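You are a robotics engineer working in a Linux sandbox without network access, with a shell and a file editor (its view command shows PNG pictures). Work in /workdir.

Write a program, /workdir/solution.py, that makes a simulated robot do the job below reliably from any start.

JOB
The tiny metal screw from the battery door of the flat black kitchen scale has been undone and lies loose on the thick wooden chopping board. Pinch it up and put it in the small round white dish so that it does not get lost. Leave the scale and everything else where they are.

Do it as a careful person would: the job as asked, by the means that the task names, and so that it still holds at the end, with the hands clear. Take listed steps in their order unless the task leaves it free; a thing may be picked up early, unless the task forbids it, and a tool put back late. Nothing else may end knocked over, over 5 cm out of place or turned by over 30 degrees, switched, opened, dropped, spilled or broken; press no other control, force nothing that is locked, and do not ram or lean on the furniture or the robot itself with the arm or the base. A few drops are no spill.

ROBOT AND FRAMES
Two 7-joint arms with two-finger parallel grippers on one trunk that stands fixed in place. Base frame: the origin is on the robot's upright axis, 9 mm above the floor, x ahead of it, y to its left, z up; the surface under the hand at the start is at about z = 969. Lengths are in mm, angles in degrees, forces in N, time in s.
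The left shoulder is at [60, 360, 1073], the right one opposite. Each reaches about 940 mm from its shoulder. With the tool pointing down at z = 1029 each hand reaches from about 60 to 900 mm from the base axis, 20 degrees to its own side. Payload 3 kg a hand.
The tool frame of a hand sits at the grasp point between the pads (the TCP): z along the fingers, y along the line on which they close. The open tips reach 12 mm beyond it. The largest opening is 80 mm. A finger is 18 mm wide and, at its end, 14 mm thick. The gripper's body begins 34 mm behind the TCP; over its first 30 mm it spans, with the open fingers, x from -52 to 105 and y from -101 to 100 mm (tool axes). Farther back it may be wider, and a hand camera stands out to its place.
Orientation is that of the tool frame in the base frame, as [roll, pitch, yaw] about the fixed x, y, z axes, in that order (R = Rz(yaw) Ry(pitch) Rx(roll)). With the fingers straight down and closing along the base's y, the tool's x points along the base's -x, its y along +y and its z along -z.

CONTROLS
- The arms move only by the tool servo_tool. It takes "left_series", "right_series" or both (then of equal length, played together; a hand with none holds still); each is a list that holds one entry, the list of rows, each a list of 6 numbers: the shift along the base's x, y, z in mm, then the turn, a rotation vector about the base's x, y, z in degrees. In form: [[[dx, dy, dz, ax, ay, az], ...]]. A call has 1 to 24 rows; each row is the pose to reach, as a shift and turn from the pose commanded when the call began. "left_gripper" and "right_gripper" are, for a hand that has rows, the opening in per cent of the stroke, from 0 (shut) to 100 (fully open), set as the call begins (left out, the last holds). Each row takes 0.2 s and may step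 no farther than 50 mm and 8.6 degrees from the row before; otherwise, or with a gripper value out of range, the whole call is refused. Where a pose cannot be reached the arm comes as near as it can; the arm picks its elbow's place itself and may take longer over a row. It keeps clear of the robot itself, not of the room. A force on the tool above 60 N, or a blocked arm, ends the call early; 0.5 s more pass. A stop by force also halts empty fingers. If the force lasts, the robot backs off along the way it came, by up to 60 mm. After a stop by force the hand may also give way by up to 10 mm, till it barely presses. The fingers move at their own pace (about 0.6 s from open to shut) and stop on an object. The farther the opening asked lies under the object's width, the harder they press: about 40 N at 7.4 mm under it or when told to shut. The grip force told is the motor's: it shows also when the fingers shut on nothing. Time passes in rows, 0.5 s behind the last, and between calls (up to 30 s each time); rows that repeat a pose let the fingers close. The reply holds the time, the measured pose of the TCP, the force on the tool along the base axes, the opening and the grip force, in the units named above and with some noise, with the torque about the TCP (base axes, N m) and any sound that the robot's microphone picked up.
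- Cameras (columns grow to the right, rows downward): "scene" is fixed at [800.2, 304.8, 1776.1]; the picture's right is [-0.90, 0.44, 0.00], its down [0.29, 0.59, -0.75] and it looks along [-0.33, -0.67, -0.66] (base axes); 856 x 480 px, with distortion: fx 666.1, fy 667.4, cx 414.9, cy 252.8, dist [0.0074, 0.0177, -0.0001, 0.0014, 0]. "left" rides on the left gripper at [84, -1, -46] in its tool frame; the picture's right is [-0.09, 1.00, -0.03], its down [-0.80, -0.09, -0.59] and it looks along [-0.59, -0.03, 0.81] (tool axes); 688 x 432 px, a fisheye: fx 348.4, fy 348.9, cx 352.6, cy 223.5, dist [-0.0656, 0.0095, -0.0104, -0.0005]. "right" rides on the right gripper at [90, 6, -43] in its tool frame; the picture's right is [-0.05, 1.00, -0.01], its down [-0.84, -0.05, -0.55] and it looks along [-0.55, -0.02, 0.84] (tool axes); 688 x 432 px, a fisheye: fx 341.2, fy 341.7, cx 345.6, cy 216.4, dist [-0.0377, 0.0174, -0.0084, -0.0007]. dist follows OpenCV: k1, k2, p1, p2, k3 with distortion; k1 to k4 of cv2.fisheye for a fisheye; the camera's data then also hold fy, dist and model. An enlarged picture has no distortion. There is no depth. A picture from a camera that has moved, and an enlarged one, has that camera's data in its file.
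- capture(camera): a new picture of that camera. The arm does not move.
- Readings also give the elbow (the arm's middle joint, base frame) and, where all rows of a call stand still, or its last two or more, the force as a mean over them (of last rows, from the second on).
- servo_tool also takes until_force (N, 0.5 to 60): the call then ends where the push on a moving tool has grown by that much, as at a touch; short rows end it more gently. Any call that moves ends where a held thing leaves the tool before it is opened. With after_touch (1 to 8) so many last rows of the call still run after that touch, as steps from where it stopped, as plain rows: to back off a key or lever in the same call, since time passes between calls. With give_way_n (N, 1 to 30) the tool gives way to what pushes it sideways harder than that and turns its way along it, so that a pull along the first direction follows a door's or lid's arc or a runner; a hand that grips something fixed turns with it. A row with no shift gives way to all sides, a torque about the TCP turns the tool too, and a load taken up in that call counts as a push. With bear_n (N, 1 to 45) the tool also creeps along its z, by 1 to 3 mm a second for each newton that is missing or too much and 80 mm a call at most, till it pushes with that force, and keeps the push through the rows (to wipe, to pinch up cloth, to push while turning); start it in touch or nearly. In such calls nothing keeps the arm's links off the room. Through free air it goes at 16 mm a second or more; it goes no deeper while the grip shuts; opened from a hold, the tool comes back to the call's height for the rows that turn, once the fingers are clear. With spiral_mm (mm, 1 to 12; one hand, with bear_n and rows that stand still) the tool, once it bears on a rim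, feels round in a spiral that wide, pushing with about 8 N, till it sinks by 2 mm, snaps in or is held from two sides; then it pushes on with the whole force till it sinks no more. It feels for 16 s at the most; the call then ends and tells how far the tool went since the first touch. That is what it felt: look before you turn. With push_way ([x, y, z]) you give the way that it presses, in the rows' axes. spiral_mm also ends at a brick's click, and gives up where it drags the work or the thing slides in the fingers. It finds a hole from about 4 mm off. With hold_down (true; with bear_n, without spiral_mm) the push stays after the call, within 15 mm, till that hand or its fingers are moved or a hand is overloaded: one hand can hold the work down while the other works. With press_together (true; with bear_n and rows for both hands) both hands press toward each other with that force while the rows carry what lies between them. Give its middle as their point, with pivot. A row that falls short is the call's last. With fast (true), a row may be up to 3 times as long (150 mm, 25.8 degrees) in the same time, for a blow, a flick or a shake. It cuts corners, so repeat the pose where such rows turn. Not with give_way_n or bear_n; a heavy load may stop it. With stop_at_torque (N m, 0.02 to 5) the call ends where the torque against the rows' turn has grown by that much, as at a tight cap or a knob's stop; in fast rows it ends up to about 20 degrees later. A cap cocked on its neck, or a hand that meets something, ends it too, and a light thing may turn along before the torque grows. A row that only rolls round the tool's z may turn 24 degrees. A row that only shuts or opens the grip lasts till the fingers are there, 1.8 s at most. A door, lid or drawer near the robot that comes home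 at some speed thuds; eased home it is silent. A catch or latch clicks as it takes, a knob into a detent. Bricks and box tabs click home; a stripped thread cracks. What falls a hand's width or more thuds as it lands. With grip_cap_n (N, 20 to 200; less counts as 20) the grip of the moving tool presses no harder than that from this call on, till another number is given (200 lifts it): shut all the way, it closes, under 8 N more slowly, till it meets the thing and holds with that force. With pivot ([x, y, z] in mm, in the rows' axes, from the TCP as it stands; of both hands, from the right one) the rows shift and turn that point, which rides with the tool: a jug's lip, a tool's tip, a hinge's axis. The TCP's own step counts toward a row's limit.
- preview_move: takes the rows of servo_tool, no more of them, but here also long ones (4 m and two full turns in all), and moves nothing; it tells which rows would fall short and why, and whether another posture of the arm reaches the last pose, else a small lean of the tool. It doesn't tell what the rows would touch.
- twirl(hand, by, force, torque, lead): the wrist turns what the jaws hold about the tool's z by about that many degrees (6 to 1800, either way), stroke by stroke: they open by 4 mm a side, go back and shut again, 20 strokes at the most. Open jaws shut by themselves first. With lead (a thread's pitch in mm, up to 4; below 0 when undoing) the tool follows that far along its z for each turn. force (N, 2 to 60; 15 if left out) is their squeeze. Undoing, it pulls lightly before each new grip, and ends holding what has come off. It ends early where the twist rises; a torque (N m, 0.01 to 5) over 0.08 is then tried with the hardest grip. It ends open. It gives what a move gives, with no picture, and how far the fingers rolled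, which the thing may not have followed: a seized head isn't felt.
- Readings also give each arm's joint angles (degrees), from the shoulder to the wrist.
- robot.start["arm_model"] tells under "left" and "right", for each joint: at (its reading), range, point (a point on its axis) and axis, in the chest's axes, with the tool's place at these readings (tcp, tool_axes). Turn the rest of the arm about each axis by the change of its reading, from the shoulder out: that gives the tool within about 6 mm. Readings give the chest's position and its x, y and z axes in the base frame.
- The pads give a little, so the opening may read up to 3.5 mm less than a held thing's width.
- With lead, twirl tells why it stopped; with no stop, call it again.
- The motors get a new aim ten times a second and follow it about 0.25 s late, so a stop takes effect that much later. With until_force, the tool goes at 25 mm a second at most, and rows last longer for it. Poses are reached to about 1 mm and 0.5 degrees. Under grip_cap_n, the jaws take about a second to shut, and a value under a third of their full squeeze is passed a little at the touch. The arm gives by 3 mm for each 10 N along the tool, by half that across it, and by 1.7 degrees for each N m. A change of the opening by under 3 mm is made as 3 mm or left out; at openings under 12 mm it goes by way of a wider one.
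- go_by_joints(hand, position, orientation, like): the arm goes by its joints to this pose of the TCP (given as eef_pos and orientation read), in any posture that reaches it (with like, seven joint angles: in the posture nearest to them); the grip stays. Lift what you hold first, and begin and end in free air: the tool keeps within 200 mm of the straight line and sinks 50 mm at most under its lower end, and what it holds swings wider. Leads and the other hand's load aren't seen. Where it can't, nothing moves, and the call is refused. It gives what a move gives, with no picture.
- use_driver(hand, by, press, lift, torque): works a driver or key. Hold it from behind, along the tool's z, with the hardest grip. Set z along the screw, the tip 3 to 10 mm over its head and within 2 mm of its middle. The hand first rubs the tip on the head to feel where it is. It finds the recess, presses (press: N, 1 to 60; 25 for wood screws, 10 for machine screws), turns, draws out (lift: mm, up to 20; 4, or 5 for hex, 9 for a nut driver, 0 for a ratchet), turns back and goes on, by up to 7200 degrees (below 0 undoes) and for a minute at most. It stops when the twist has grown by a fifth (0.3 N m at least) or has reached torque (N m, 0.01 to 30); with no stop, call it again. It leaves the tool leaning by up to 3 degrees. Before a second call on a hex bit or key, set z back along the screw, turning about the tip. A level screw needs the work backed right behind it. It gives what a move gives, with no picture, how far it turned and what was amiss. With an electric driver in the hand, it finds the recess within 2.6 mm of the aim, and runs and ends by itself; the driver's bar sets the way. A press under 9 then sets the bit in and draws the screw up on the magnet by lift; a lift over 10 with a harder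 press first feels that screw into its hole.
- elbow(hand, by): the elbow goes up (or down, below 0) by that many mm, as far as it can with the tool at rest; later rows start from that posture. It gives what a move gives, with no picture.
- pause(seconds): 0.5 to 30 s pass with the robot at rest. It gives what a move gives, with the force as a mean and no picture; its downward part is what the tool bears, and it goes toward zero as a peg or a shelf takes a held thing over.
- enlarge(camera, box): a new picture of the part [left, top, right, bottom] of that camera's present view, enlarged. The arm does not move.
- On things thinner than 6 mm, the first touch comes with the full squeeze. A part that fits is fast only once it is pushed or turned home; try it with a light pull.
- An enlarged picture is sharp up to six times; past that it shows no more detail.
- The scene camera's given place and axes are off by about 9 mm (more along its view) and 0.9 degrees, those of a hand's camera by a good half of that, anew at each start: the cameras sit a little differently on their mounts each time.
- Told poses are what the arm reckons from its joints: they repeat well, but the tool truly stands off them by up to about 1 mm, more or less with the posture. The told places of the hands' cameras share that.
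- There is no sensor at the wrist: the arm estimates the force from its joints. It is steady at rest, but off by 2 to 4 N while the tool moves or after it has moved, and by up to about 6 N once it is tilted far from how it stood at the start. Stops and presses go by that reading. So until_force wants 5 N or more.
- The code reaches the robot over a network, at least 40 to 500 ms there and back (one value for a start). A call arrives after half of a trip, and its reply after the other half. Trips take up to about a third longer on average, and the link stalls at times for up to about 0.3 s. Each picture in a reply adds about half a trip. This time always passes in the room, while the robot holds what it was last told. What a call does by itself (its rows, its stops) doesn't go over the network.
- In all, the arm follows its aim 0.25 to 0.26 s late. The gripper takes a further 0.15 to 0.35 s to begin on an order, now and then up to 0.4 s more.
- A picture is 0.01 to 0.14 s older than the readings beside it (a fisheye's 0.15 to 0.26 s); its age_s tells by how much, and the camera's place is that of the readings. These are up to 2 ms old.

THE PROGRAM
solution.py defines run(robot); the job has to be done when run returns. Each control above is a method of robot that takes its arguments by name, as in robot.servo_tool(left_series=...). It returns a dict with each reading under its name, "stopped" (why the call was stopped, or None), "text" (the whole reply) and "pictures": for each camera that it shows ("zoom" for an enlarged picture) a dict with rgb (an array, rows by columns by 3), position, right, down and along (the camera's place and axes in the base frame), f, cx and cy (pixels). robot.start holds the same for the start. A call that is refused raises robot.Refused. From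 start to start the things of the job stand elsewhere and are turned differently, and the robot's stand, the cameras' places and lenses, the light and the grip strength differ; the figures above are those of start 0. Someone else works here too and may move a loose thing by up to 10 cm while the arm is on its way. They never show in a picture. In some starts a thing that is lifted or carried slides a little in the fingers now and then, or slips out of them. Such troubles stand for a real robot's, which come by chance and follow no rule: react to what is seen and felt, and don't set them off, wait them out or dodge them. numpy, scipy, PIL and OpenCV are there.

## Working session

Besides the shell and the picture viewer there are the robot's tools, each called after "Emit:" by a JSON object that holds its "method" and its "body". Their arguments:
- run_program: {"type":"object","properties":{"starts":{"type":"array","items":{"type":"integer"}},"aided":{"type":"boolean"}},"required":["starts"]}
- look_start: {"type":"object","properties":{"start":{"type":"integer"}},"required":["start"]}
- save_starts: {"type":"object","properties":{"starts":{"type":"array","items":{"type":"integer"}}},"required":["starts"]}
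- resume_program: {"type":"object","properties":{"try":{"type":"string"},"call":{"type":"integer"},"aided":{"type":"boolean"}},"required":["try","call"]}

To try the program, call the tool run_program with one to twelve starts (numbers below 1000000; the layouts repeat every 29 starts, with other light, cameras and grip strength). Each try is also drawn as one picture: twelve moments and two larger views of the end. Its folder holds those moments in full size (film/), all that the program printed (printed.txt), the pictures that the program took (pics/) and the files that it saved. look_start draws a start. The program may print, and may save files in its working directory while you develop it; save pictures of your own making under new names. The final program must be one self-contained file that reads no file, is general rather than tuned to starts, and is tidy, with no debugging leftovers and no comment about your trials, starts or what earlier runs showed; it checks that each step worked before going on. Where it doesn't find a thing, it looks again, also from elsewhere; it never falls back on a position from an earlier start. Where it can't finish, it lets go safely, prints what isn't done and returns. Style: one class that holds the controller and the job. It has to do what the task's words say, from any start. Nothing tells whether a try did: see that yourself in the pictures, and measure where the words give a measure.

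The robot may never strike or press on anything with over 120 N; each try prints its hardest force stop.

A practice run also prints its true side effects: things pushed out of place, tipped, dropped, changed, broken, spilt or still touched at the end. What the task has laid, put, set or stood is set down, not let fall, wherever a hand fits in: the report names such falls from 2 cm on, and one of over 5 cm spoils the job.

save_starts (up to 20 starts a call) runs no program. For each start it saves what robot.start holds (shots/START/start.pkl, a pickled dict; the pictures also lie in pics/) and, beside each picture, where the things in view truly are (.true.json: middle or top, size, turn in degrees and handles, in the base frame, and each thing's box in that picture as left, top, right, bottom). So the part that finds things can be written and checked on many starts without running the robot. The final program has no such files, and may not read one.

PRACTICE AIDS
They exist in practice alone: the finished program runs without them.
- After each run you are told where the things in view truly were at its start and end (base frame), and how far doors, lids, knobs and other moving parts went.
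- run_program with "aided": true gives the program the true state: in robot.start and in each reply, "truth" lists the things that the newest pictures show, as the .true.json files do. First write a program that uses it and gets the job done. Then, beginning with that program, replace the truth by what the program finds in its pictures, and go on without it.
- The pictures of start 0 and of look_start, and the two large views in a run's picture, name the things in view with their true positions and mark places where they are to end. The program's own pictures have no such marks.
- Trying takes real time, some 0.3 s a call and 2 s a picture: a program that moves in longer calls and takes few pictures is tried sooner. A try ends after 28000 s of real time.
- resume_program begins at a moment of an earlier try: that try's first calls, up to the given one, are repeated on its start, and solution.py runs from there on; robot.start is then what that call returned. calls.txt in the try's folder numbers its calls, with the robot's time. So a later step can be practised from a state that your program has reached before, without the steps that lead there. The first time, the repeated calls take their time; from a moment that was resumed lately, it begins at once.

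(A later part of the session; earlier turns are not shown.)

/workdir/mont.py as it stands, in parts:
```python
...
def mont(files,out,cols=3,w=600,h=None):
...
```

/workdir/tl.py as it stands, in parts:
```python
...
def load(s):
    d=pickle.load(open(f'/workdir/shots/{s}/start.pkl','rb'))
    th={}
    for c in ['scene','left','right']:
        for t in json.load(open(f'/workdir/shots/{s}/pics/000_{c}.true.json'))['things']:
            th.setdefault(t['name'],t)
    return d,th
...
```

View /workdir/v/a.png

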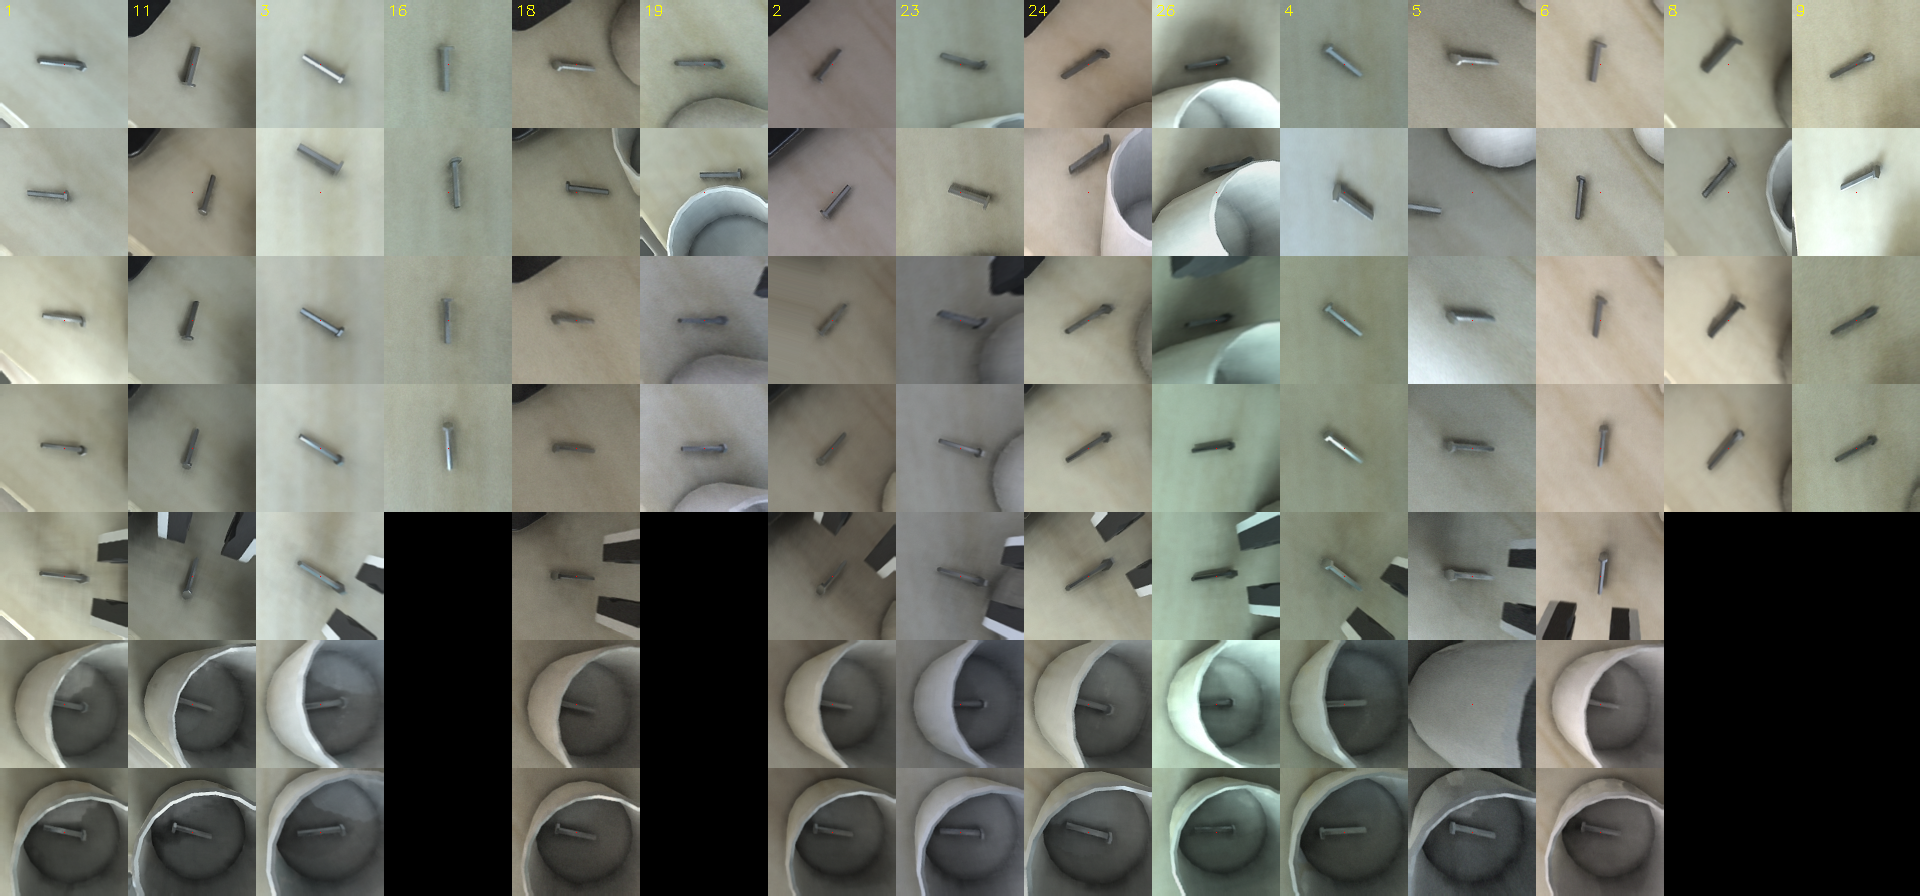

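```bash
cd /workdir && ls && cat vis.py
```

```text
aided.py
cam.py
ds.pkl
ds.py
mont.py
p1.py
pics
runs
shots
solution.py
start0
t1.pkl
t1.py
t2.py
t3.py
t4.py
tl.py
v
vis.py
xlib.py
"""Pinch the loose screw up from the chopping board and set it down in the white dish.

Lengths are in mm and angles in degrees, in the robot's base frame unless said otherwise.
"""
import itertools
from types import SimpleNamespace as Record

import cv2
import numpy as np
from scipy.optimize import least_squares
from scipy.spatial.transform import Rotation

UP = np.array([0.0, 0.0, 1.0])

# Nominal sizes of the things. The rim is measured, and the rest is taken in proportion.
RIM_RADIUS = 41.0
DISH_RADIUS = 44.0
DISH_HEIGHT = 45.0
DISH_FLOOR = 4.0
SCALE_SIZE = np.array([199.0, 149.0])
SCALE_HEIGHT = 18.0
BOARD_SIZE = np.array([434.0, 269.0])
SCREW_LENGTH = 31.5

# The side of a finger pad that faces the camera: its tool x, thickness, and z at back and tip.
PAD_FACE = (8.7, 9.5, -5.6, 11.0)
FINGER_END = 14.0


# ---------------------------------------------------------------------------------------------
# Geometry and cameras
# ---------------------------------------------------------------------------------------------

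def unit(vector):
    return np.asarray(vector, float) / np.linalg.norm(vector)


def heading(angle):
    return np.array([np.cos(np.radians(angle)), np.sin(np.radians(angle))])


def bearing(vector):
    return np.degrees(np.arctan2(vector[1], vector[0]))


def wrapped(angle, period=360.0):
    return (angle + period / 2) % period - period / 2


def outside(rectangle, points):
    """Signed level distance of points from a rectangle, below zero inside it."""
    axes = np.array([heading(rectangle.yaw), heading(rectangle.yaw + 90)])
    gap = np.abs((np.asarray(points)[..., :2] - rectangle.centre) @ axes.T) - rectangle.size / 2
    return np.linalg.norm(np.maximum(gap, 0), axis=-1) + np.minimum(gap.max(axis=-1), 0)


def as_view(picture, place_error, angle_error):
    """A picture with its camera's data and with how far that data may be off."""
    left, _, right = np.linalg.svd(np.array([picture[k] for k in ("right", "down", "along")]))
    return Record(rgb=picture["rgb"], place=np.array(picture["position"], float),
                  axes=left @ right, model=picture.get("model"), dist=picture.get("dist"),
                  focal=np.array([picture["f"], picture.get("fy", picture["f"])]),
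                  middle=np.array([picture["cx"], picture["cy"]]),
                  place_error=place_error, angle_error=np.radians(angle_error))


def project(view, points):
    """Pixels of points; those that the lens cannot see land far outside the picture."""
    x, y, z = np.moveaxis((np.asarray(points, float) - view.place) @ view.axes.T, -1, 0)
    off_axis = np.hypot(x, y) + 1e-9
    angle = np.arctan2(off_axis, z)
    seen = angle < 1.15
    angle, k = np.minimum(angle, 1.15), view.dist
    if view.model == "fisheye":
        radius = angle * np.polyval([k[3], k[2], k[1], k[0], 1.0], angle ** 2)
    else:
        radius = np.tan(angle)
    u, v, square = x * radius / off_axis, y * radius / off_axis, radius ** 2
    if view.model != "fisheye" and k is not None:
        gain = np.polyval([k[4], k[1], k[0], 1.0], square)
        u, v = (u * gain + 2 * k[2] * u * v + k[3] * (square + 2 * u * u),
                v * gain + 2 * k[3] * u * v + k[2] * (square + 2 * v * v))
    return np.where(seen[..., None], np.stack([u, v], -1) * view.focal + view.middle, -1e4)


def in_picture(view, pixels):
    rows, columns = view.rgb.shape[:2]
    inside = ((pixels > 1) & (pixels < [columns - 2, rows - 2])).all(axis=-1)
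    if view.model == "fisheye":
        inside &= np.linalg.norm(pixels - view.middle, axis=-1) < 0.47 * columns
    return inside


def log_colour(view, pixels):
    colour = cv2.remap(view.rgb.astype(np.float32), pixels.astype(np.float32), None,
                       cv2.INTER_LINEAR, borderMode=cv2.BORDER_REPLICATE)
    return np.log(colour + 12)


def top_view(view, centre, half, level, cell):
    """The picture laid onto a level plane: log colour, which cells are seen, and their x, y."""
    ticks = (np.arange(int(2 * half / cell) // 4 * 4)) * cell - half
    xy = np.dstack(np.meshgrid(centre[0] + ticks, centre[1] + ticks))
    nodes = xy[::4, ::4] + 1.5 * cell
    pixels = project(view, np.dstack([nodes, np.full(nodes.shape[:2], level)]))
    pixels = cv2.resize(pixels.astype(np.float32), None, fx=4, fy=4)
    return log_colour(view, pixels), in_picture(view, pixels), xy


def disc(diameter):
    return cv2.getStructuringElement(cv2.MORPH_ELLIPSE, (int(diameter) | 1,) * 2)


# ---------------------------------------------------------------------------------------------
# Finding the dish, the scale and the board
#
# A sighting is a level shape seen in one view. Its slope and size are the shape's offset from
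# the camera and its extent for each mm that it lies below the camera.
# ---------------------------------------------------------------------------------------------

def sighting(view, xy, level, size, score, **more):
    drop = view.place[2] - level
    return Record(view=view, slope=(xy - view.place[:2]) / drop, size=size / drop, score=score,
                  **more)


def at_level(seen, level):
    """Place and size of a sighting if it lies at this height."""
    drop = seen.view.place[2] - level
    return seen.view.place[:2] + seen.slope * drop, seen.size * drop


def distinct(sightings):
    kept = []
    for one in sorted(sightings, key=lambda s: -s.score):
        if all(np.linalg.norm(one.slope - other.slope) > 0.7 * other.size for other in kept):
            kept.append(one)
    return kept


def bright_lines(grey, blur):
    """Strength of thin bright lines, as cosine and sine of twice their normal's angle."""
    grey = cv2.GaussianBlur(grey, (0, 0), blur)
    xx, yy, xy = (cv2.Sobel(grey, -1, i, j, scale=-blur ** 2 / 4)
                  for i, j in ((2, 0), (0, 2), (1, 1)))
    spread = np.hypot((xx - yy) / 2, xy) + 1e-9
    strength = np.maximum((xx + yy) / 2 + spread, 0)
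    weight = strength / (strength + 0.015) / spread
    return (xx - yy) / 2 * weight, xy * weight


def find_rims(view, centre, half, low, high, cell=2.0):
    """Bright rings with a light inside that would have the rim's size between two heights."""
    reach = int(RIM_RADIUS / cell) + 3
    y, x = np.mgrid[-reach:reach + 1, -reach:reach + 1]
    band = np.exp(-0.5 * ((np.hypot(x, y) - RIM_RADIUS / cell) / 0.6) ** 2)
    ring = band / band.sum() * np.exp(2j * np.arctan2(y, x))
    dark = np.log(np.median(view.rgb) + 12) - 0.85
    least, most = np.log(np.maximum(view.place[2] - np.array([high, low]), 25.0))
    found = []
    for level in view.place[2] - np.exp(np.arange(least, most, 0.04)):
        colour, seen, xy = top_view(view, centre, half, level, cell)
        grey = colour.mean(axis=2)
        cosine, sine = bright_lines(grey, 1.0)
        score = (cv2.filter2D(cosine * seen, -1, ring.real, borderType=cv2.BORDER_CONSTANT)
                 + cv2.filter2D(sine * seen, -1, ring.imag, borderType=cv2.BORDER_CONSTANT))
        for i, j in np.argwhere((score > 0.42) & (score == cv2.dilate(score, np.ones((15, 15))))):
            if np.median(grey[max(i - 14, 0):i + 15, max(j - 14, 0):j + 15]) > dark:
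                found.append(sighting(view, xy[i, j], level, RIM_RADIUS, score[i, j]))
    return distinct(found)[:5]


def find_scales(view, centre, half, level, cell=3.0):
    """Dark filled rectangles with the proportions of the scale."""
    colour, seen, xy = top_view(view, centre, half, level, cell)
    if not seen.any():
        return []
    grey = np.where(seen, cv2.medianBlur(colour.mean(axis=2), 5), np.float32(6))
    limits = np.median(grey[seen]) - np.arange(0.1, 1.5, 0.1)
    grey = cv2.morphologyEx(grey, cv2.MORPH_CLOSE, disc(45 / cell))
    found = []
    for limit in limits:
        dark = (grey < limit).astype(np.uint8)
        for outline in cv2.findContours(dark, cv2.RETR_EXTERNAL, cv2.CHAIN_APPROX_SIMPLE)[0]:
            middle, (a, b), angle = cv2.minAreaRect(outline)
            if min(a, b) * cell < 80 or not 1.1 < max(a, b) / min(a, b) < 1.6:
                continue
            fill = cv2.contourArea(cv2.convexHull(outline)) / (a * b)
            if fill > 0.9 and cv2.contourArea(outline) > 0.8 * a * b:
                found.append(sighting(view, xy[0, 0] + cell * np.array(middle), level,
                                      cell * np.sqrt(a * b), fill, yaw=angle + 90 * (b > a)))
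    return distinct(found)


def unknown_rim():
    return Record(mean=np.array([0.0, 0.0, 0.0, RIM_RADIUS]),
                  spread=np.diag([1e9, 1e9, 1e9, (0.08 * RIM_RADIUS) ** 2]), misfit=0.0)


def update_rim(rim, seen):
    """Kalman update of the rim's x, y, z and radius by one sighting."""
    view = seen.view
    ray = unit([*seen.slope, -1.0])
    rows = np.zeros((3, 4))
    rows[:2, :3] = np.linalg.svd(ray[None])[2][1:]
    rows[2, 2:] = seen.size, 1.0
    distance = RIM_RADIUS / seen.size / -ray[2]
    aside = np.hypot(view.place_error, view.angle_error * distance)
    in_size = np.hypot(0.012 * RIM_RADIUS, 1.5 * aside * seen.size)
    error = rows @ ([*view.place, 0.0] - rim.mean)
    weight = np.linalg.inv(rows @ rim.spread @ rows.T + np.diag([aside, aside, in_size]) ** 2)
    gain = rim.spread @ rows.T @ weight
    return Record(mean=rim.mean + gain @ error, spread=rim.spread - gain @ rows @ rim.spread,
                  misfit=error @ weight @ error)


def scale_beside(rim, scales):
    """The scale as a rectangle, from those sightings that fit beside this rim; else None."""
    size = SCALE_SIZE * rim.mean[3] / RIM_RADIUS
    fitting = []
    for seen in scales:
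        centre, extent = at_level(seen, rim.mean[2] - DISH_HEIGHT + SCALE_HEIGHT / 2)
        wrong = abs(np.log(extent / np.sqrt(size.prod())))
        if wrong < 0.22 and 90 < np.linalg.norm(centre - rim.mean[:2]) < BOARD_SIZE[0]:
            fitting.append(Record(centre=centre, yaw=seen.yaw, size=size,
                                  score=seen.score - wrong / 2))
    return max(fitting, key=lambda scale: scale.score, default=None)


def match_rims(rims, scales):
    """The rim that several views agree on and that has the scale beside it, and its sightings."""
    best, best_score = (None, []), 0.4
    for count in (2, 3):
        for group in itertools.combinations(sorted(rims, key=lambda s: -s.score)[:20], count):
            if len({id(seen.view) for seen in group}) < count:
                continue
            rim, score = unknown_rim(), 0.0
            for seen in group:
                rim = update_rim(rim, seen)
                score += seen.score - 0.42 - 0.012 * rim.misfit
            if score > best_score and scale_beside(rim, scales):
                best, best_score = (rim, group), score
    return best


def edge_field(colour, seen):
    """Strength of edges in brightness or hue, as cosine and sine of twice their normal's angle."""
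    layers = np.dstack([colour.mean(axis=2), 2 * (colour[..., 0] - colour[..., 2])])
    layers = cv2.GaussianBlur(layers, (0, 0), 0.8)
    x, y = (cv2.Sobel(layers, -1, i, 1 - i, scale=1 / 8) for i in (1, 0))
    field = np.dstack([(x * x - y * y).sum(axis=2), (2 * x * y).sum(axis=2)])
    weight = cv2.erode(seen.astype(np.uint8), disc(5)) / ((x * x + y * y).sum(axis=2) + 0.03 ** 2)
    return field * weight[..., None]


def find_board(views, level, dish_xy, scale, proportion, cell=3.0):
    """The board-sized rectangle of edges that holds both the dish and the scale."""
    centre = (dish_xy + scale.centre) / 2
    planes = [top_view(view, centre, 420, level, cell) for view in views]
    field = cv2.GaussianBlur(sum(edge_field(*plane[:2]) for plane in planes), (0, 0), 1.2)
    offsets = planes[0][2] - centre
    best = Record(score=-np.inf)
    for yaw in np.arange(0.0, 180.0, 1.5):
        axes = np.array([heading(yaw), heading(yaw + 90)])
        cells = ((offsets @ axes - offsets[0, 0]) / cell).astype(np.float32)
        across = cv2.remap(field, cells, None, cv2.INTER_LINEAR) @ heading(2 * yaw)
        for size in np.outer([0.95, 0.975, 1.0, 1.025, 1.05], BOARD_SIZE * proportion):
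            a, b = np.round(size / 2 / cell).astype(int)
            ends, sides = cv2.blur(across, (1, 2 * b + 1)), -cv2.blur(across, (2 * a + 1, 1))
            score = (np.roll(ends, a, 1) + np.roll(ends, -a, 1)
                     + np.roll(sides, b, 0) + np.roll(sides, -b, 0))
            for thing, margin in ((dish_xy, 20), (scale.centre, 60)):
                x, y = np.abs(offsets[0, :, :1] - axes @ (thing - centre)).T
                score[:, x > size[0] / 2 - margin] = score[y > size[1] / 2 - margin] = -np.inf
            i, j = np.unravel_index(score.argmax(), score.shape)
            if score[i, j] > best.score:
                best = Record(centre=centre + offsets[i, j] @ axes, yaw=yaw, size=size,
                              score=score[i, j])
    return best if np.isfinite(best.score) else None


# ---------------------------------------------------------------------------------------------
# Setting a hand camera right by its own finger pads
# ---------------------------------------------------------------------------------------------

def remounted(view, tool_axes, mount):
    """The view with its camera shifted (mm) and turned (degrees) along the tool's axes."""
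    turn = Rotation.from_rotvec(tool_axes @ mount[3:], degrees=True).as_matrix()
    return Record(**{**vars(view), "place": view.place + tool_axes @ mount[:3],
                     "axes": view.axes @ turn.T})


def finger_outline(opening):
    """Tool-frame points on the edges that the camera sees of the finger ends.

    With each point come the way across its edge and whether that way surely leads from dark to
    light, as it does from the pad to the white finger.
    """
    x, pad, back, tip = PAD_FACE
    edges = []
    for side, share in itertools.product((-1, 1), np.linspace(0.1, 0.9, 5)):
        z = back + share * (tip - back)
        for y, height, way, lighter in (
                (pad, z, [0, side, 0], True), (pad, z + 1.5, [0, side, 0], True),
                (FINGER_END, z, [0, side, 0], False),
                (pad * (0.3 + 0.7 * share), tip, UP, False),
                (pad + share * (FINGER_END - pad), tip, UP, False)):
            edges.append(([x, side * (opening / 2 + y), height], way, lighter))
    return map(np.array, zip(*edges))


def fit_mount(shots):
    """The correction of a camera's mount that puts the fingers where its pictures show them.

    Each shot is a view, the tool's position and axes, and the opening. Also gives the fit's score.
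    """
    camera = (shots[0][0].place - shots[0][1]) @ shots[0][2]
    hub = np.array([PAD_FACE[0], 0.0, PAD_FACE[3]])
    sight = unit(hub - camera)
    basis = np.array([2 * sight, [0, 1, 0], np.cross(sight, [0, 1, 0])])

    def rolled(points, angle):
        return Rotation.from_rotvec(angle * sight, degrees=True).apply(points - hub) + hub

    def contrast(shot, shifts, roll, width):
        view, position, axes, opening = shot
        points, ways, lighter = finger_outline(opening)
        points = position + (rolled(points, roll) + shifts[:, None]) @ axes.T
        before, after = (log_colour(view, project(view, points + step * ways @ axes.T))
                         for step in (-width, width))
        rise = np.tanh((after - before).mean(axis=2) / 0.6)
        return np.where(lighter, rise, np.abs(rise)).mean(axis=1)

    shift, roll = np.zeros(3), 0.0
    for pitch, count, roll_step in ((1.3, 16, 0.0), (0.4, 4, 0.3), (0.12, 3, 0.1)):
        ticks = pitch * np.arange(-count, count + 1)
        grid = np.array(list(itertools.product(ticks[np.abs(ticks) < 10], ticks, ticks)))
        shifts, rolls = shift + grid @ basis, np.unique(roll + roll_step * np.arange(-2, 3))
        scores = np.mean([[contrast(shot, shifts, angle, max(pitch, 0.4)) for angle in rolls]
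                          for shot in shots], axis=0)
        i, j = np.unravel_index(scores.argmax(), scores.shape)
        roll, shift = rolls[i], shifts[j]
    return np.r_[rolled(camera - shift, -roll) - camera, -roll * sight], scores[i, j]
```

```bash
cd /workdir && cat aided.py && cat ds.py && cat t3.py && cat t4.py && cat tl.py mont.py
```

```text
import numpy as np, pickle
from scipy.spatial.transform import Rotation as Rot
LOG=[]; TXT=[]
def down(yaw):
    return Rot.from_euler('z',yaw,degrees=True).as_matrix()@np.diag([-1.,1,-1])
def hd(a): return np.array([np.cos(np.radians(a)),np.sin(np.radians(a))])
class X:
    def __init__(s,robot):
        s.r=robot; s.last=robot.start; s.cmd={h:s.pose(h) for h in('left','right')}; s.th={}; s.note('start',robot.start)
    def note(s,tag,L):
        for t in L.get('truth',[]): s.th[t['name']]=t
        LOG.append((tag,L,{k:v for k,v in s.last.items() if k not in('pictures',)},dict(s.th)))
    def pose(s,h):
        return np.array(s.last[h+'_eef_pos']),Rot.from_euler('xyz',s.last[h+'_orientation'],degrees=True).as_matrix()
    def move(s,h,p,R,grip=None,step=30,hold=1,**kw):
        p=np.array(p,float); p0,R0=s.cmd[h]; d=p-p0; w=Rot.from_matrix(R@R0.T).as_rotvec(degrees=True)
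        n=int(min(24-hold,max(1,np.ceil(np.linalg.norm(d)/step),np.ceil(np.linalg.norm(w)/8))))
        rows=[list(map(float,np.r_[d,w]*min(1,(i+1)/n))) for i in range(n+hold)]
        a={h+'_series':[rows]}
        if grip is not None:a[h+'_gripper']=grip/0.8
        L=s.last=s.r.servo_tool(**a,**kw)
        e=s.pose(h)[0]-p
        s.cmd[h]=s.pose(h) if L['stopped'] or np.linalg.norm(e)>3 else (p,R)
        TXT.append(' '.join(map(str,[L['clock'],np.round(p,1),'err',np.round(e,1),np.round(Rot.from_matrix(s.pose(h)[1]@R.T).as_rotvec(degrees=True),1),'F',L[h+'_wrist_force'],'o',L[h+'_opening'],L[h+'_grip_force'],L['stopped'],[k for k in L if 'leant' in k or 'sound' in k]])))
        s.note('move',L)
        return L
    def cap(s,c,tag):
        L=s.r.capture(camera=c); s.note(tag,L); TXT.append(f"  {tag} {s.th['screw']['centre']} {s.th['screw']['yaw']} {s.th['screw']['tilt']} dish {s.th['ramekin']['centre']}"); return L
def reach(sh,p,R):
    z=R[:,2]; q=p-207*z-sh; a=q@z
    return np.hypot(a,np.linalg.norm(q-a*z)-88)
def lean(sh,p,yaw):
    p=np.array(p,float); r=(p-sh)[:2]; r/=np.linalg.norm(r)
    for t in range(0,30,2):
        R=Rot.from_rotvec(np.array([r[1],-r[0],0])*t,degrees=True).as_matrix()@down(yaw)
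        if reach(sh,p,R)<706: break
    return p,R
def run(robot):
    try: job(robot)
    finally:
        pickle.dump(LOG,open('log.pkl','wb')); open('txt.txt','w').write('\n'.join(TXT)+'\n')
def job(robot):
    import sys; sys.path.insert(0,'/workdir')
    x=X(robot); th=x.th
    C=lambda n:np.array(th[n]['centre'])
    S=C('screw'); D=C('ramekin'); zb=th['ramekin']['foot_top_z'][0]; zr=th['ramekin']['foot_top_z'][1]
    h,o=('left','right') if S[1]>0 else ('right','left')
    SH={'left':np.array([60,360,1073.]),'right':np.array([60,-360,1073.])}; sh=SH[h]
    p,R=x.cmd[o]; r=(p-SH[o])[:2]; n=np.linalg.norm(r)
    if n>430: x.move(o,[*(SH[o][:2]+r/n*400),p[2]],R)
    r=(D-sh)[:2]; n=np.linalg.norm(r); r/=n; az=np.degrees(np.arctan2(r[1],r[0]))
    gate=sh[:2]+r*max(310,n-380); z0=x.cmd[h][0][2]
    x.move(h,[*gate,z0],down(az),hold=2); pic=x.cap(h,'gate')['pictures'][h]
    for c,pic in ((h,pic),('scene',robot.start['pictures']['scene'])):
        ring=np.array([[*(D[:2]+hd(a)*190),zb] for a in range(0,360,20)])
        q=(ring-pic['position'])@np.array([pic['right'],pic['down'],pic['along']]).T
        rr=np.hypot(q[:,0],q[:,1]); t=np.arctan2(rr,q[:,2]); uv=q[:,:2]*((np.tan(t) if c=='scene' else t)/rr)[:,None]*pic['f']+[pic['cx'],pic['cy']]
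        uv=np.clip(uv,0,np.array(pic['rgb'].shape[1::-1])-1)
        x.note('zoom_'+c,robot.enlarge(camera=c,box=[int(a) for a in np.r_[uv.min(0),uv.max(0)]]))
    x.move(h,[*gate,zb+170],down(az),hold=2); x.cap(h,'gate2')
    x.move(h,[*gate,zb+90],down(az))
    x.move(h,*lean(sh,[*(D[:2]-r*100),zb+88],az),hold=2); x.cap(h,'survey')
    for att in range(3):
        S=C('screw'); D=C('ramekin')
        yaw=az+(th['screw']['yaw']+90-az+90)%180-90
        x.move(h,[*S[:2],zb+85],down(yaw),hold=2,grip=80); x.cap(h,'hover')
        if np.linalg.norm(C('screw')-S)>3: continue
        D=C('ramekin'); rel=(D-S)[:2]
        if abs(rel@hd(yaw))<(70 if zr-zb>44 else 58) and abs(rel@hd(yaw+90))<(150 if zr-zb>44 else 85):
            TXT.append('too near'); 
            x.move(h,[*S[:2],zb+85],down(az+(yaw-az)%180-90),hold=2); x.cap(h,'hover')
            x.move(h,*lean(sh,[*(D[:2]-r*10),zr+22],az),hold=2,grip=4); x.cap(h,'overdish')
            return
        x.move(h,[*S[:2],zb+35],down(yaw),grip=20,hold=3); x.cap(h,'low')
        if np.linalg.norm(C('screw')-S)>3: continue
        x.move(h,[*S[:2],zb+18],down(yaw),step=5,until_force=7)
        x.move(h,[*S[:2],zb+7],down(yaw),step=1,hold=0,until_force=6)
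        p=x.pose(h)[0]
        x.move(h,p-[0,0,.5],down(yaw),grip=0,hold=3)
        x.move(h,[*p[:2],zr+22],down(yaw),hold=2,step=15); x.cap(h,'held')
        for k in range(3):
            D=C('ramekin')
            p,R=lean(sh,[*(D[:2]-r*6),zr+22],az)
            x.move(h,p,R,hold=2,step=20); x.cap(h,'overdish')
            if np.linalg.norm(C('ramekin')-D)<3: break
        if np.linalg.norm(C('screw')-p)>20: TXT.append('LOST'); continue
        x.move(h,[*p[:2],zb+26],R,step=5,until_force=7)
        x.move(h,[*p[:2],zb+10],R,step=1,hold=0,until_force=6)
        p=x.pose(h)[0]; TXT.append(f'floor touch {p[2]-12-zb:.1f} rim {zr-zb} lean {np.degrees(np.arccos(-R[2,2])):.0f}')
        x.move(h,p+[0,0,1.5],R,hold=0)
        x.move(h,p+[0,0,1.5],R,grip=12,hold=3); x.cap(h,'down')
        x.move(h,*lean(sh,[*p[:2],zb+88],az),hold=2,step=15); x.cap(h,'after')
        x.move(h,*lean(sh,[*(D[:2]-r*25+hd(az+75)*30),zb+88],az+75),hold=2,step=15); x.cap(h,'after2')
        return
import pickle,glob,numpy as np
from vis import *
def pose(L,h): return np.array(L[h+'_eef_pos']),Rotation.from_euler('xyz',L[h+'_orientation'],degrees=True).as_matrix()
def build(run):
    log=pickle.load(open(run+'/log.pkl','rb'))
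    h='left' if log[0][3]['screw']['centre'][1]>0 else 'right'
    shots=[(as_view(L['pictures'][h],1,.3),*pose(last,h),last[h+'_opening']) for t,L,last,th in log if t in('start','gate','gate2')]
    m,sc=fit_mount(shots); out=[]
    for t,L,last,th in log:
        if t in('move','start'): continue
        pic=list(L['pictures'].values())[0]; p,R=pose(last,h)
        v=as_view(pic,7,.9) if t=='zoom_scene' else remounted(as_view(pic,1,.4),R,m)
        out.append(dict(run=run,tag='zoom' if t=='zoom_'+h else t,view=v,p=p,R=R,o=last[h+'_opening'],th=th,h=h,m=m))
    return out
if __name__=='__main__':
    pickle.dump([d for r in sorted(glob.glob('runs/00[89]_*')) for d in build(r)],open('ds.pkl','wb'))
from tl import *; from vis import *; import time,sys
from multiprocessing import Pool
cv2.setNumThreads(1)
def f(s):
    d,_=load(s); th=truth(s); D=np.array(th['ramekin']['centre']); zr=th['ramekin']['foot_top_z'][1]
    hz=min(d['left_eef_pos'][2],d['right_eef_pos'][2]); t0=time.time()
    V=[as_view(d['pictures'][c],*((7,0.9) if c=='scene' else (4,0.5))) for c in ('scene','left','right')]
    rims=[];sc=[]
    for v in V:
        lo,hi=v.place[2]-(v.place[2]-np.array([hz-380,hz-120]))*[1.12,.89]
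        rims+=find_rims(v,(560,0),620,lo,hi); sc+=find_scales(v,(560,0),800,hz-270)
    rim,g=match_rims(rims,sc)
    if rim is None: print(s,'none'); return [np.nan]*12
    for o in g: o.view.place[:2]+=rim.mean[:2]-at_level(o,rim.mean[2])[0]
    k=scale_beside(rim,sc); p=rim.mean[3]/RIM_RADIUS
    b=find_board([o.view for o in g],rim.mean[2]-DISH_HEIGHT*p,rim.mean[:2],k,p)
    K=th['kitchen scale']; 
    if 'chopping board' in th: B=np.array(th['chopping board']['centre'][:2])
    else: B=np.array(K['centre'][:2])+heading(K['yaw'])*104*K['size'][0]/161+heading(K['yaw']+90)*5
    e=b.centre-B
    return [s,np.linalg.norm(rim.mean[:2]-D[:2]),rim.mean[2]-zr,p/(K['size'][1]/199),len(g),np.linalg.norm(k.centre-K['centre'][:2]),wrapped(k.yaw-K['yaw']-90,180),e@heading(K['yaw']),e@heading(K['yaw']-90),wrapped(b.yaw-K['yaw'],180),b.size[0]/(K['size'][1]/199*434),time.time()-t0]
if __name__=='__main__':
    with Pool(2) as p: out=np.array(p.map(f,range(100)))
    np.set_printoptions(precision=2,suppress=True,linewidth=150)
    print('s dxy dz prop n kxy kyaw bu bn byaw bsize t');print(np.nanpercentile(out,[0,5,25,50,75,95,100],axis=0))
    print(out[(out[:,1]>20)|(abs(out[:,2])>15)|(out[:,5]>20)|(abs(out[:,6])>5)|(np.hypot(out[:,7],out[:,8])>25)|(abs(out[:,9])>4)])
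from tl import *; from vis import *; import time,sys
from mont import mont
from multiprocessing import Pool
cv2.setNumThreads(1)
def f(a):
    s,h=a; d,_=load(s); v=as_view(d['pictures'][h],4,.5); p=np.array(d[h+'_eef_pos']); R=Rotation.from_euler('xyz',d[h+'_orientation'],degrees=True).as_matrix()
    m,sc=fit_mount([(v,p,R,d[h+'_opening'])]); v2=remounted(v,R,m)
    pts=p+next(finger_outline(d[h+'_opening']))@R.T; ims=[]
    for k in (slice(0,25),slice(25,50)):
        uv=project(v2,pts[k]); c=uv.mean(0); M=np.array([[2.5,0,120-2.5*c[0]],[0,2.5,110-2.5*c[1]]])
        im=cv2.warpAffine(v.rgb[...,::-1],M,(240,240),flags=cv2.INTER_CUBIC)
        for q in uv: cv2.circle(im,tuple(np.round(M@[*q,1]).astype(int)),1,(0,255,0),-1)
        ims.append(im)
    return np.r_[s,m,sc],np.hstack(ims)
if __name__=='__main__':
    with Pool(2) as p: out=p.map(f,[(s,h) for s in range(100) for h in('left','right')])
    A=np.array([o[0] for o in out])
    np.set_printoptions(precision=2,suppress=True,linewidth=150)
    print(np.percentile(A,[0,5,25,50,75,95,100],axis=0)); print(A.mean(0),A.std(0))
    o=np.argsort(A[:,-1]); mont([out[i][1] for i in list(o[:7])+list(o[100:101])],'v/a.png',4,480,240)
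import pickle,json,glob,numpy as np,cv2
def load(s):
    d=pickle.load(open(f'/workdir/shots/{s}/start.pkl','rb'))
    th={}
    for c in ['scene','left','right']:
        for t in json.load(open(f'/workdir/shots/{s}/pics/000_{c}.true.json'))['things']:
            th.setdefault(t['name'],t)
    return d,th
import os
def truth(s):
    """things of start s; those not in view are taken from the same layout (height shifted)."""
    th=load(s)[1] if os.path.exists(f'/workdir/shots/{s}') else load(s%29)[1]
    for k in range(s%29,100,29):
        t2=load(k)[1]; dz=th['ramekin']['centre'][2]-t2['ramekin']['centre'][2]
        for n,t in t2.items():
            if n not in th and 'size' in t:
                t['centre'][2]+=dz; t['foot_top_z']=[a+dz for a in t['foot_top_z']]; th[n]=t
    return th
import sys,cv2,numpy as np
def mont(files,out,cols=3,w=600,h=None):
    ims=[]
    for f in files:
        im=cv2.imread(f) if isinstance(f,str) else f
        H=h or int(w*432/688)
        k=min(w/im.shape[1],H/im.shape[0]); r=cv2.resize(im,None,fx=k,fy=k,interpolation=cv2.INTER_AREA)
        if r.ndim==2: r=np.dstack([r]*3)
        c=np.zeros((H,w,3),np.uint8); c[:min(H,r.shape[0]),:min(w,r.shape[1])]=r[:H,:w]
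        if isinstance(f,str): cv2.putText(c,f.split('/')[-1][:-4],(4,16),0,.5,(0,255,255),1)
        ims.append(c)
    while len(ims)%cols: ims.append(ims[0]*0)
    cv2.imwrite(out,np.vstack([np.hstack(ims[i:i+cols]) for i in range(0,len(ims),cols)]))
if __name__=='__main__':
    mont(sys.argv[5:],sys.argv[1],int(sys.argv[2]),int(sys.argv[3]),int(sys.argv[4]))
```

```bash
cd /workdir && ls runs && ls runs/009_* | head -40 && cat $(ls -d runs/009_* | head -1)/txt.txt
```

```text
003_start0
004_start0
004_start17
004_start4
008_start1
008_start11
008_start3
009_start16
009_start18
009_start19
009_start2
009_start23
009_start24
009_start26
009_start4
009_start5
009_start6
009_start8
009_start9
runs/009_start16:
calls.txt
film
film.png
log.pkl
pics
printed.txt
solution.py
txt.txt

runs/009_start18:
calls.txt
film
film.png
log.pkl
pics
printed.txt
solution.py
txt.txt

runs/009_start19:
calls.txt
film
film.png
log.pkl
pics
printed.txt
solution.py
txt.txt

runs/009_start2:
calls.txt
film
film.png
log.pkl
pics
printed.txt
solution.py
txt.txt

1.8 [ 311.8  -49.2 1288.4] err [ 0.3 -0.5  0.7] [ 0.1 -0.1  0. ] F [0.0, -2.2, -1.1] o 79.9 0.1 None []
3.8 [ 370.2  384.3 1314.7] err [-0.1 -0.3 -0.2] [-0.1 -0.   0. ] F [-0.5, 0.0, 0.2] o 79.9 0.1 None []
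  gate [646.0, 408.0, 1028.0] 176.0 2 dish [749.0, 414.0, 1048.0]
6.4 [ 370.2  384.3 1194. ] err [ 0.2 -0.4 -0.4] [-0.1 -0.   0. ] F [0.0, -0.8, -1.0] o 79.9 0.0 None []
  gate2 [646.0, 408.0, 1028.0] 176.0 2 dish [749.0, 414.0, 1048.0]
8.0 [ 370.2  384.3 1114. ] err [ 0.5 -0.3 -0.3] [-0.1 -0.   0. ] F [0.0, 0.0, 0.2] o 79.9 0.0 None []
11.0 [ 649.3  406.2 1112. ] err [ 0.2 -0.2 -0.1] [-0.1 -0.   0. ] F [-0.2, -0.3, -0.5] o 79.9 0.1 None []
  survey [646.0, 408.0, 1028.0] 176.0 2 dish [749.0, 414.0, 1048.0]
14.5 [ 646.  408. 1109.] err [ 0.4  0.  -0.2] [ 0.1 -0.   0.1] F [0.2, -0.2, -0.8] o 79.9 0.0 None []
  hover [646.0, 408.0, 1028.0] 176.0 2 dish [749.0, 414.0, 1048.0]
too near
18.0 [ 646.  408. 1109.] err [ 0.4 -0.5 -0.5] [-0.2  0.  -0.1] F [-0.4, 1.0, 0.6] o 79.9 0.1 None []
  hover [646.0, 408.0, 1028.0] 176.0 2 dish [749.0, 414.0, 1048.0]
20.1 [ 739.   413.2 1094. ] err [-0.   0.1 -0.3] [-0.2 -0.2 -0.2] F [-0.6, -1.2, -0.1] o 4.1 0.1 None []
  overdish [646.0, 408.0, 1028.0] 176.0 2 dish [749.0, 414.0, 1048.0]
```

View /workdir/start0/pics/000_scene.png

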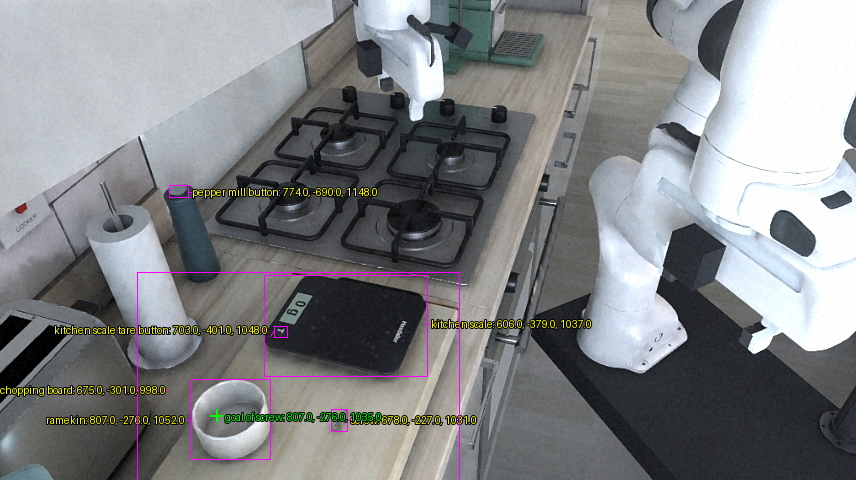

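```bash
cd /workdir && export OMP_NUM_THREADS=1 OPENBLAS_NUM_THREADS=1 && cat > t5.py <<'E'
import pickle,numpy as np,cv2
from vis import *; from mont import mont
ds=pickle.load(open('ds.pkl','rb'))
from collections import Counter
print(Counter(d['tag'] for d in ds))
ims=[]
for run in ('runs/009_start4','runs/009_start26'):
    seen=set()
    for d in ds:
        if d['run']==run and d['tag'] in('gate','zoom','gate2','survey','hover','overdish') and d['tag'] not in seen:
            seen.add(d['tag']); im=d['view'].rgb[...,::-1].copy(); cv2.putText(im,d['tag'],(5,25),0,1,(0,255,255),2); ims.append(im)
mont(ims,'v/a.png',3,560)
print(ds[0]['th'])
E
python t5.py
```

```text
Counter({'hover': 20, 'overdish': 16, 'gate': 15, 'zoom': 15, 'zoom_scene': 15, 'gate2': 15, 'survey': 15, 'low': 12, 'held': 12, 'down': 11, 'after': 11, 'after2': 11})
{'screw': {'name': 'screw', 'centre': [717.0, -156.0, 928.0], 'size': [7.0, 31.0, 8.0], 'yaw': -84.0, 'tilt': 2, 'foot_top_z': [924.0, 932.0]}, 'ramekin': {'name': 'ramekin', 'centre': [857.0, -194.0, 946.0], 'size': [85.0, 83.0, 44.0], 'yaw': 3.0, 'tilt': 0, 'foot_top_z': [925.0, 968.0]}, 'kitchen scale': {'name': 'kitchen scale', 'centre': [649.0, -323.0, 933.0], 'size': [145.0, 193.0, 17.0], 'yaw': 41.0, 'tilt': 0, 'foot_top_z': [925.0, 942.0]}, 'kitchen scale tare button': {'name': 'kitchen scale tare button', 'centre': [734.0, -350.0, 943.0], 'handles': [[734.0, -350.0, 944.0]], 'moves': 'slides', 'axis': [0.0, 0.0, -1.0], 'now': -0.0, 'shut_open': [0.0, 2.0]}, 'chopping board': {'name': 'chopping board', 'centre': [717.0, -258.0, 898.0], 'size': [422.0, 261.0, 53.0], 'yaw': -139.0, 'tilt': 0, 'foot_top_z': [871.0, 925.0], 'handles': [[563.0, -390.0, 904.0]]}, 'microwave door': {'name': 'microwave door', 'centre': [937.0, 139.0, 1002.0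], 'handles': [[922.0, -6.0, 1002.0]], 'moves': 'turns', 'axis': [0.0, 0.0, -1.0], 'pivot': [898.0, 300.0, 871.0], 'now': 0.0, 'shut_open': [0.0, 100.0]}}
```

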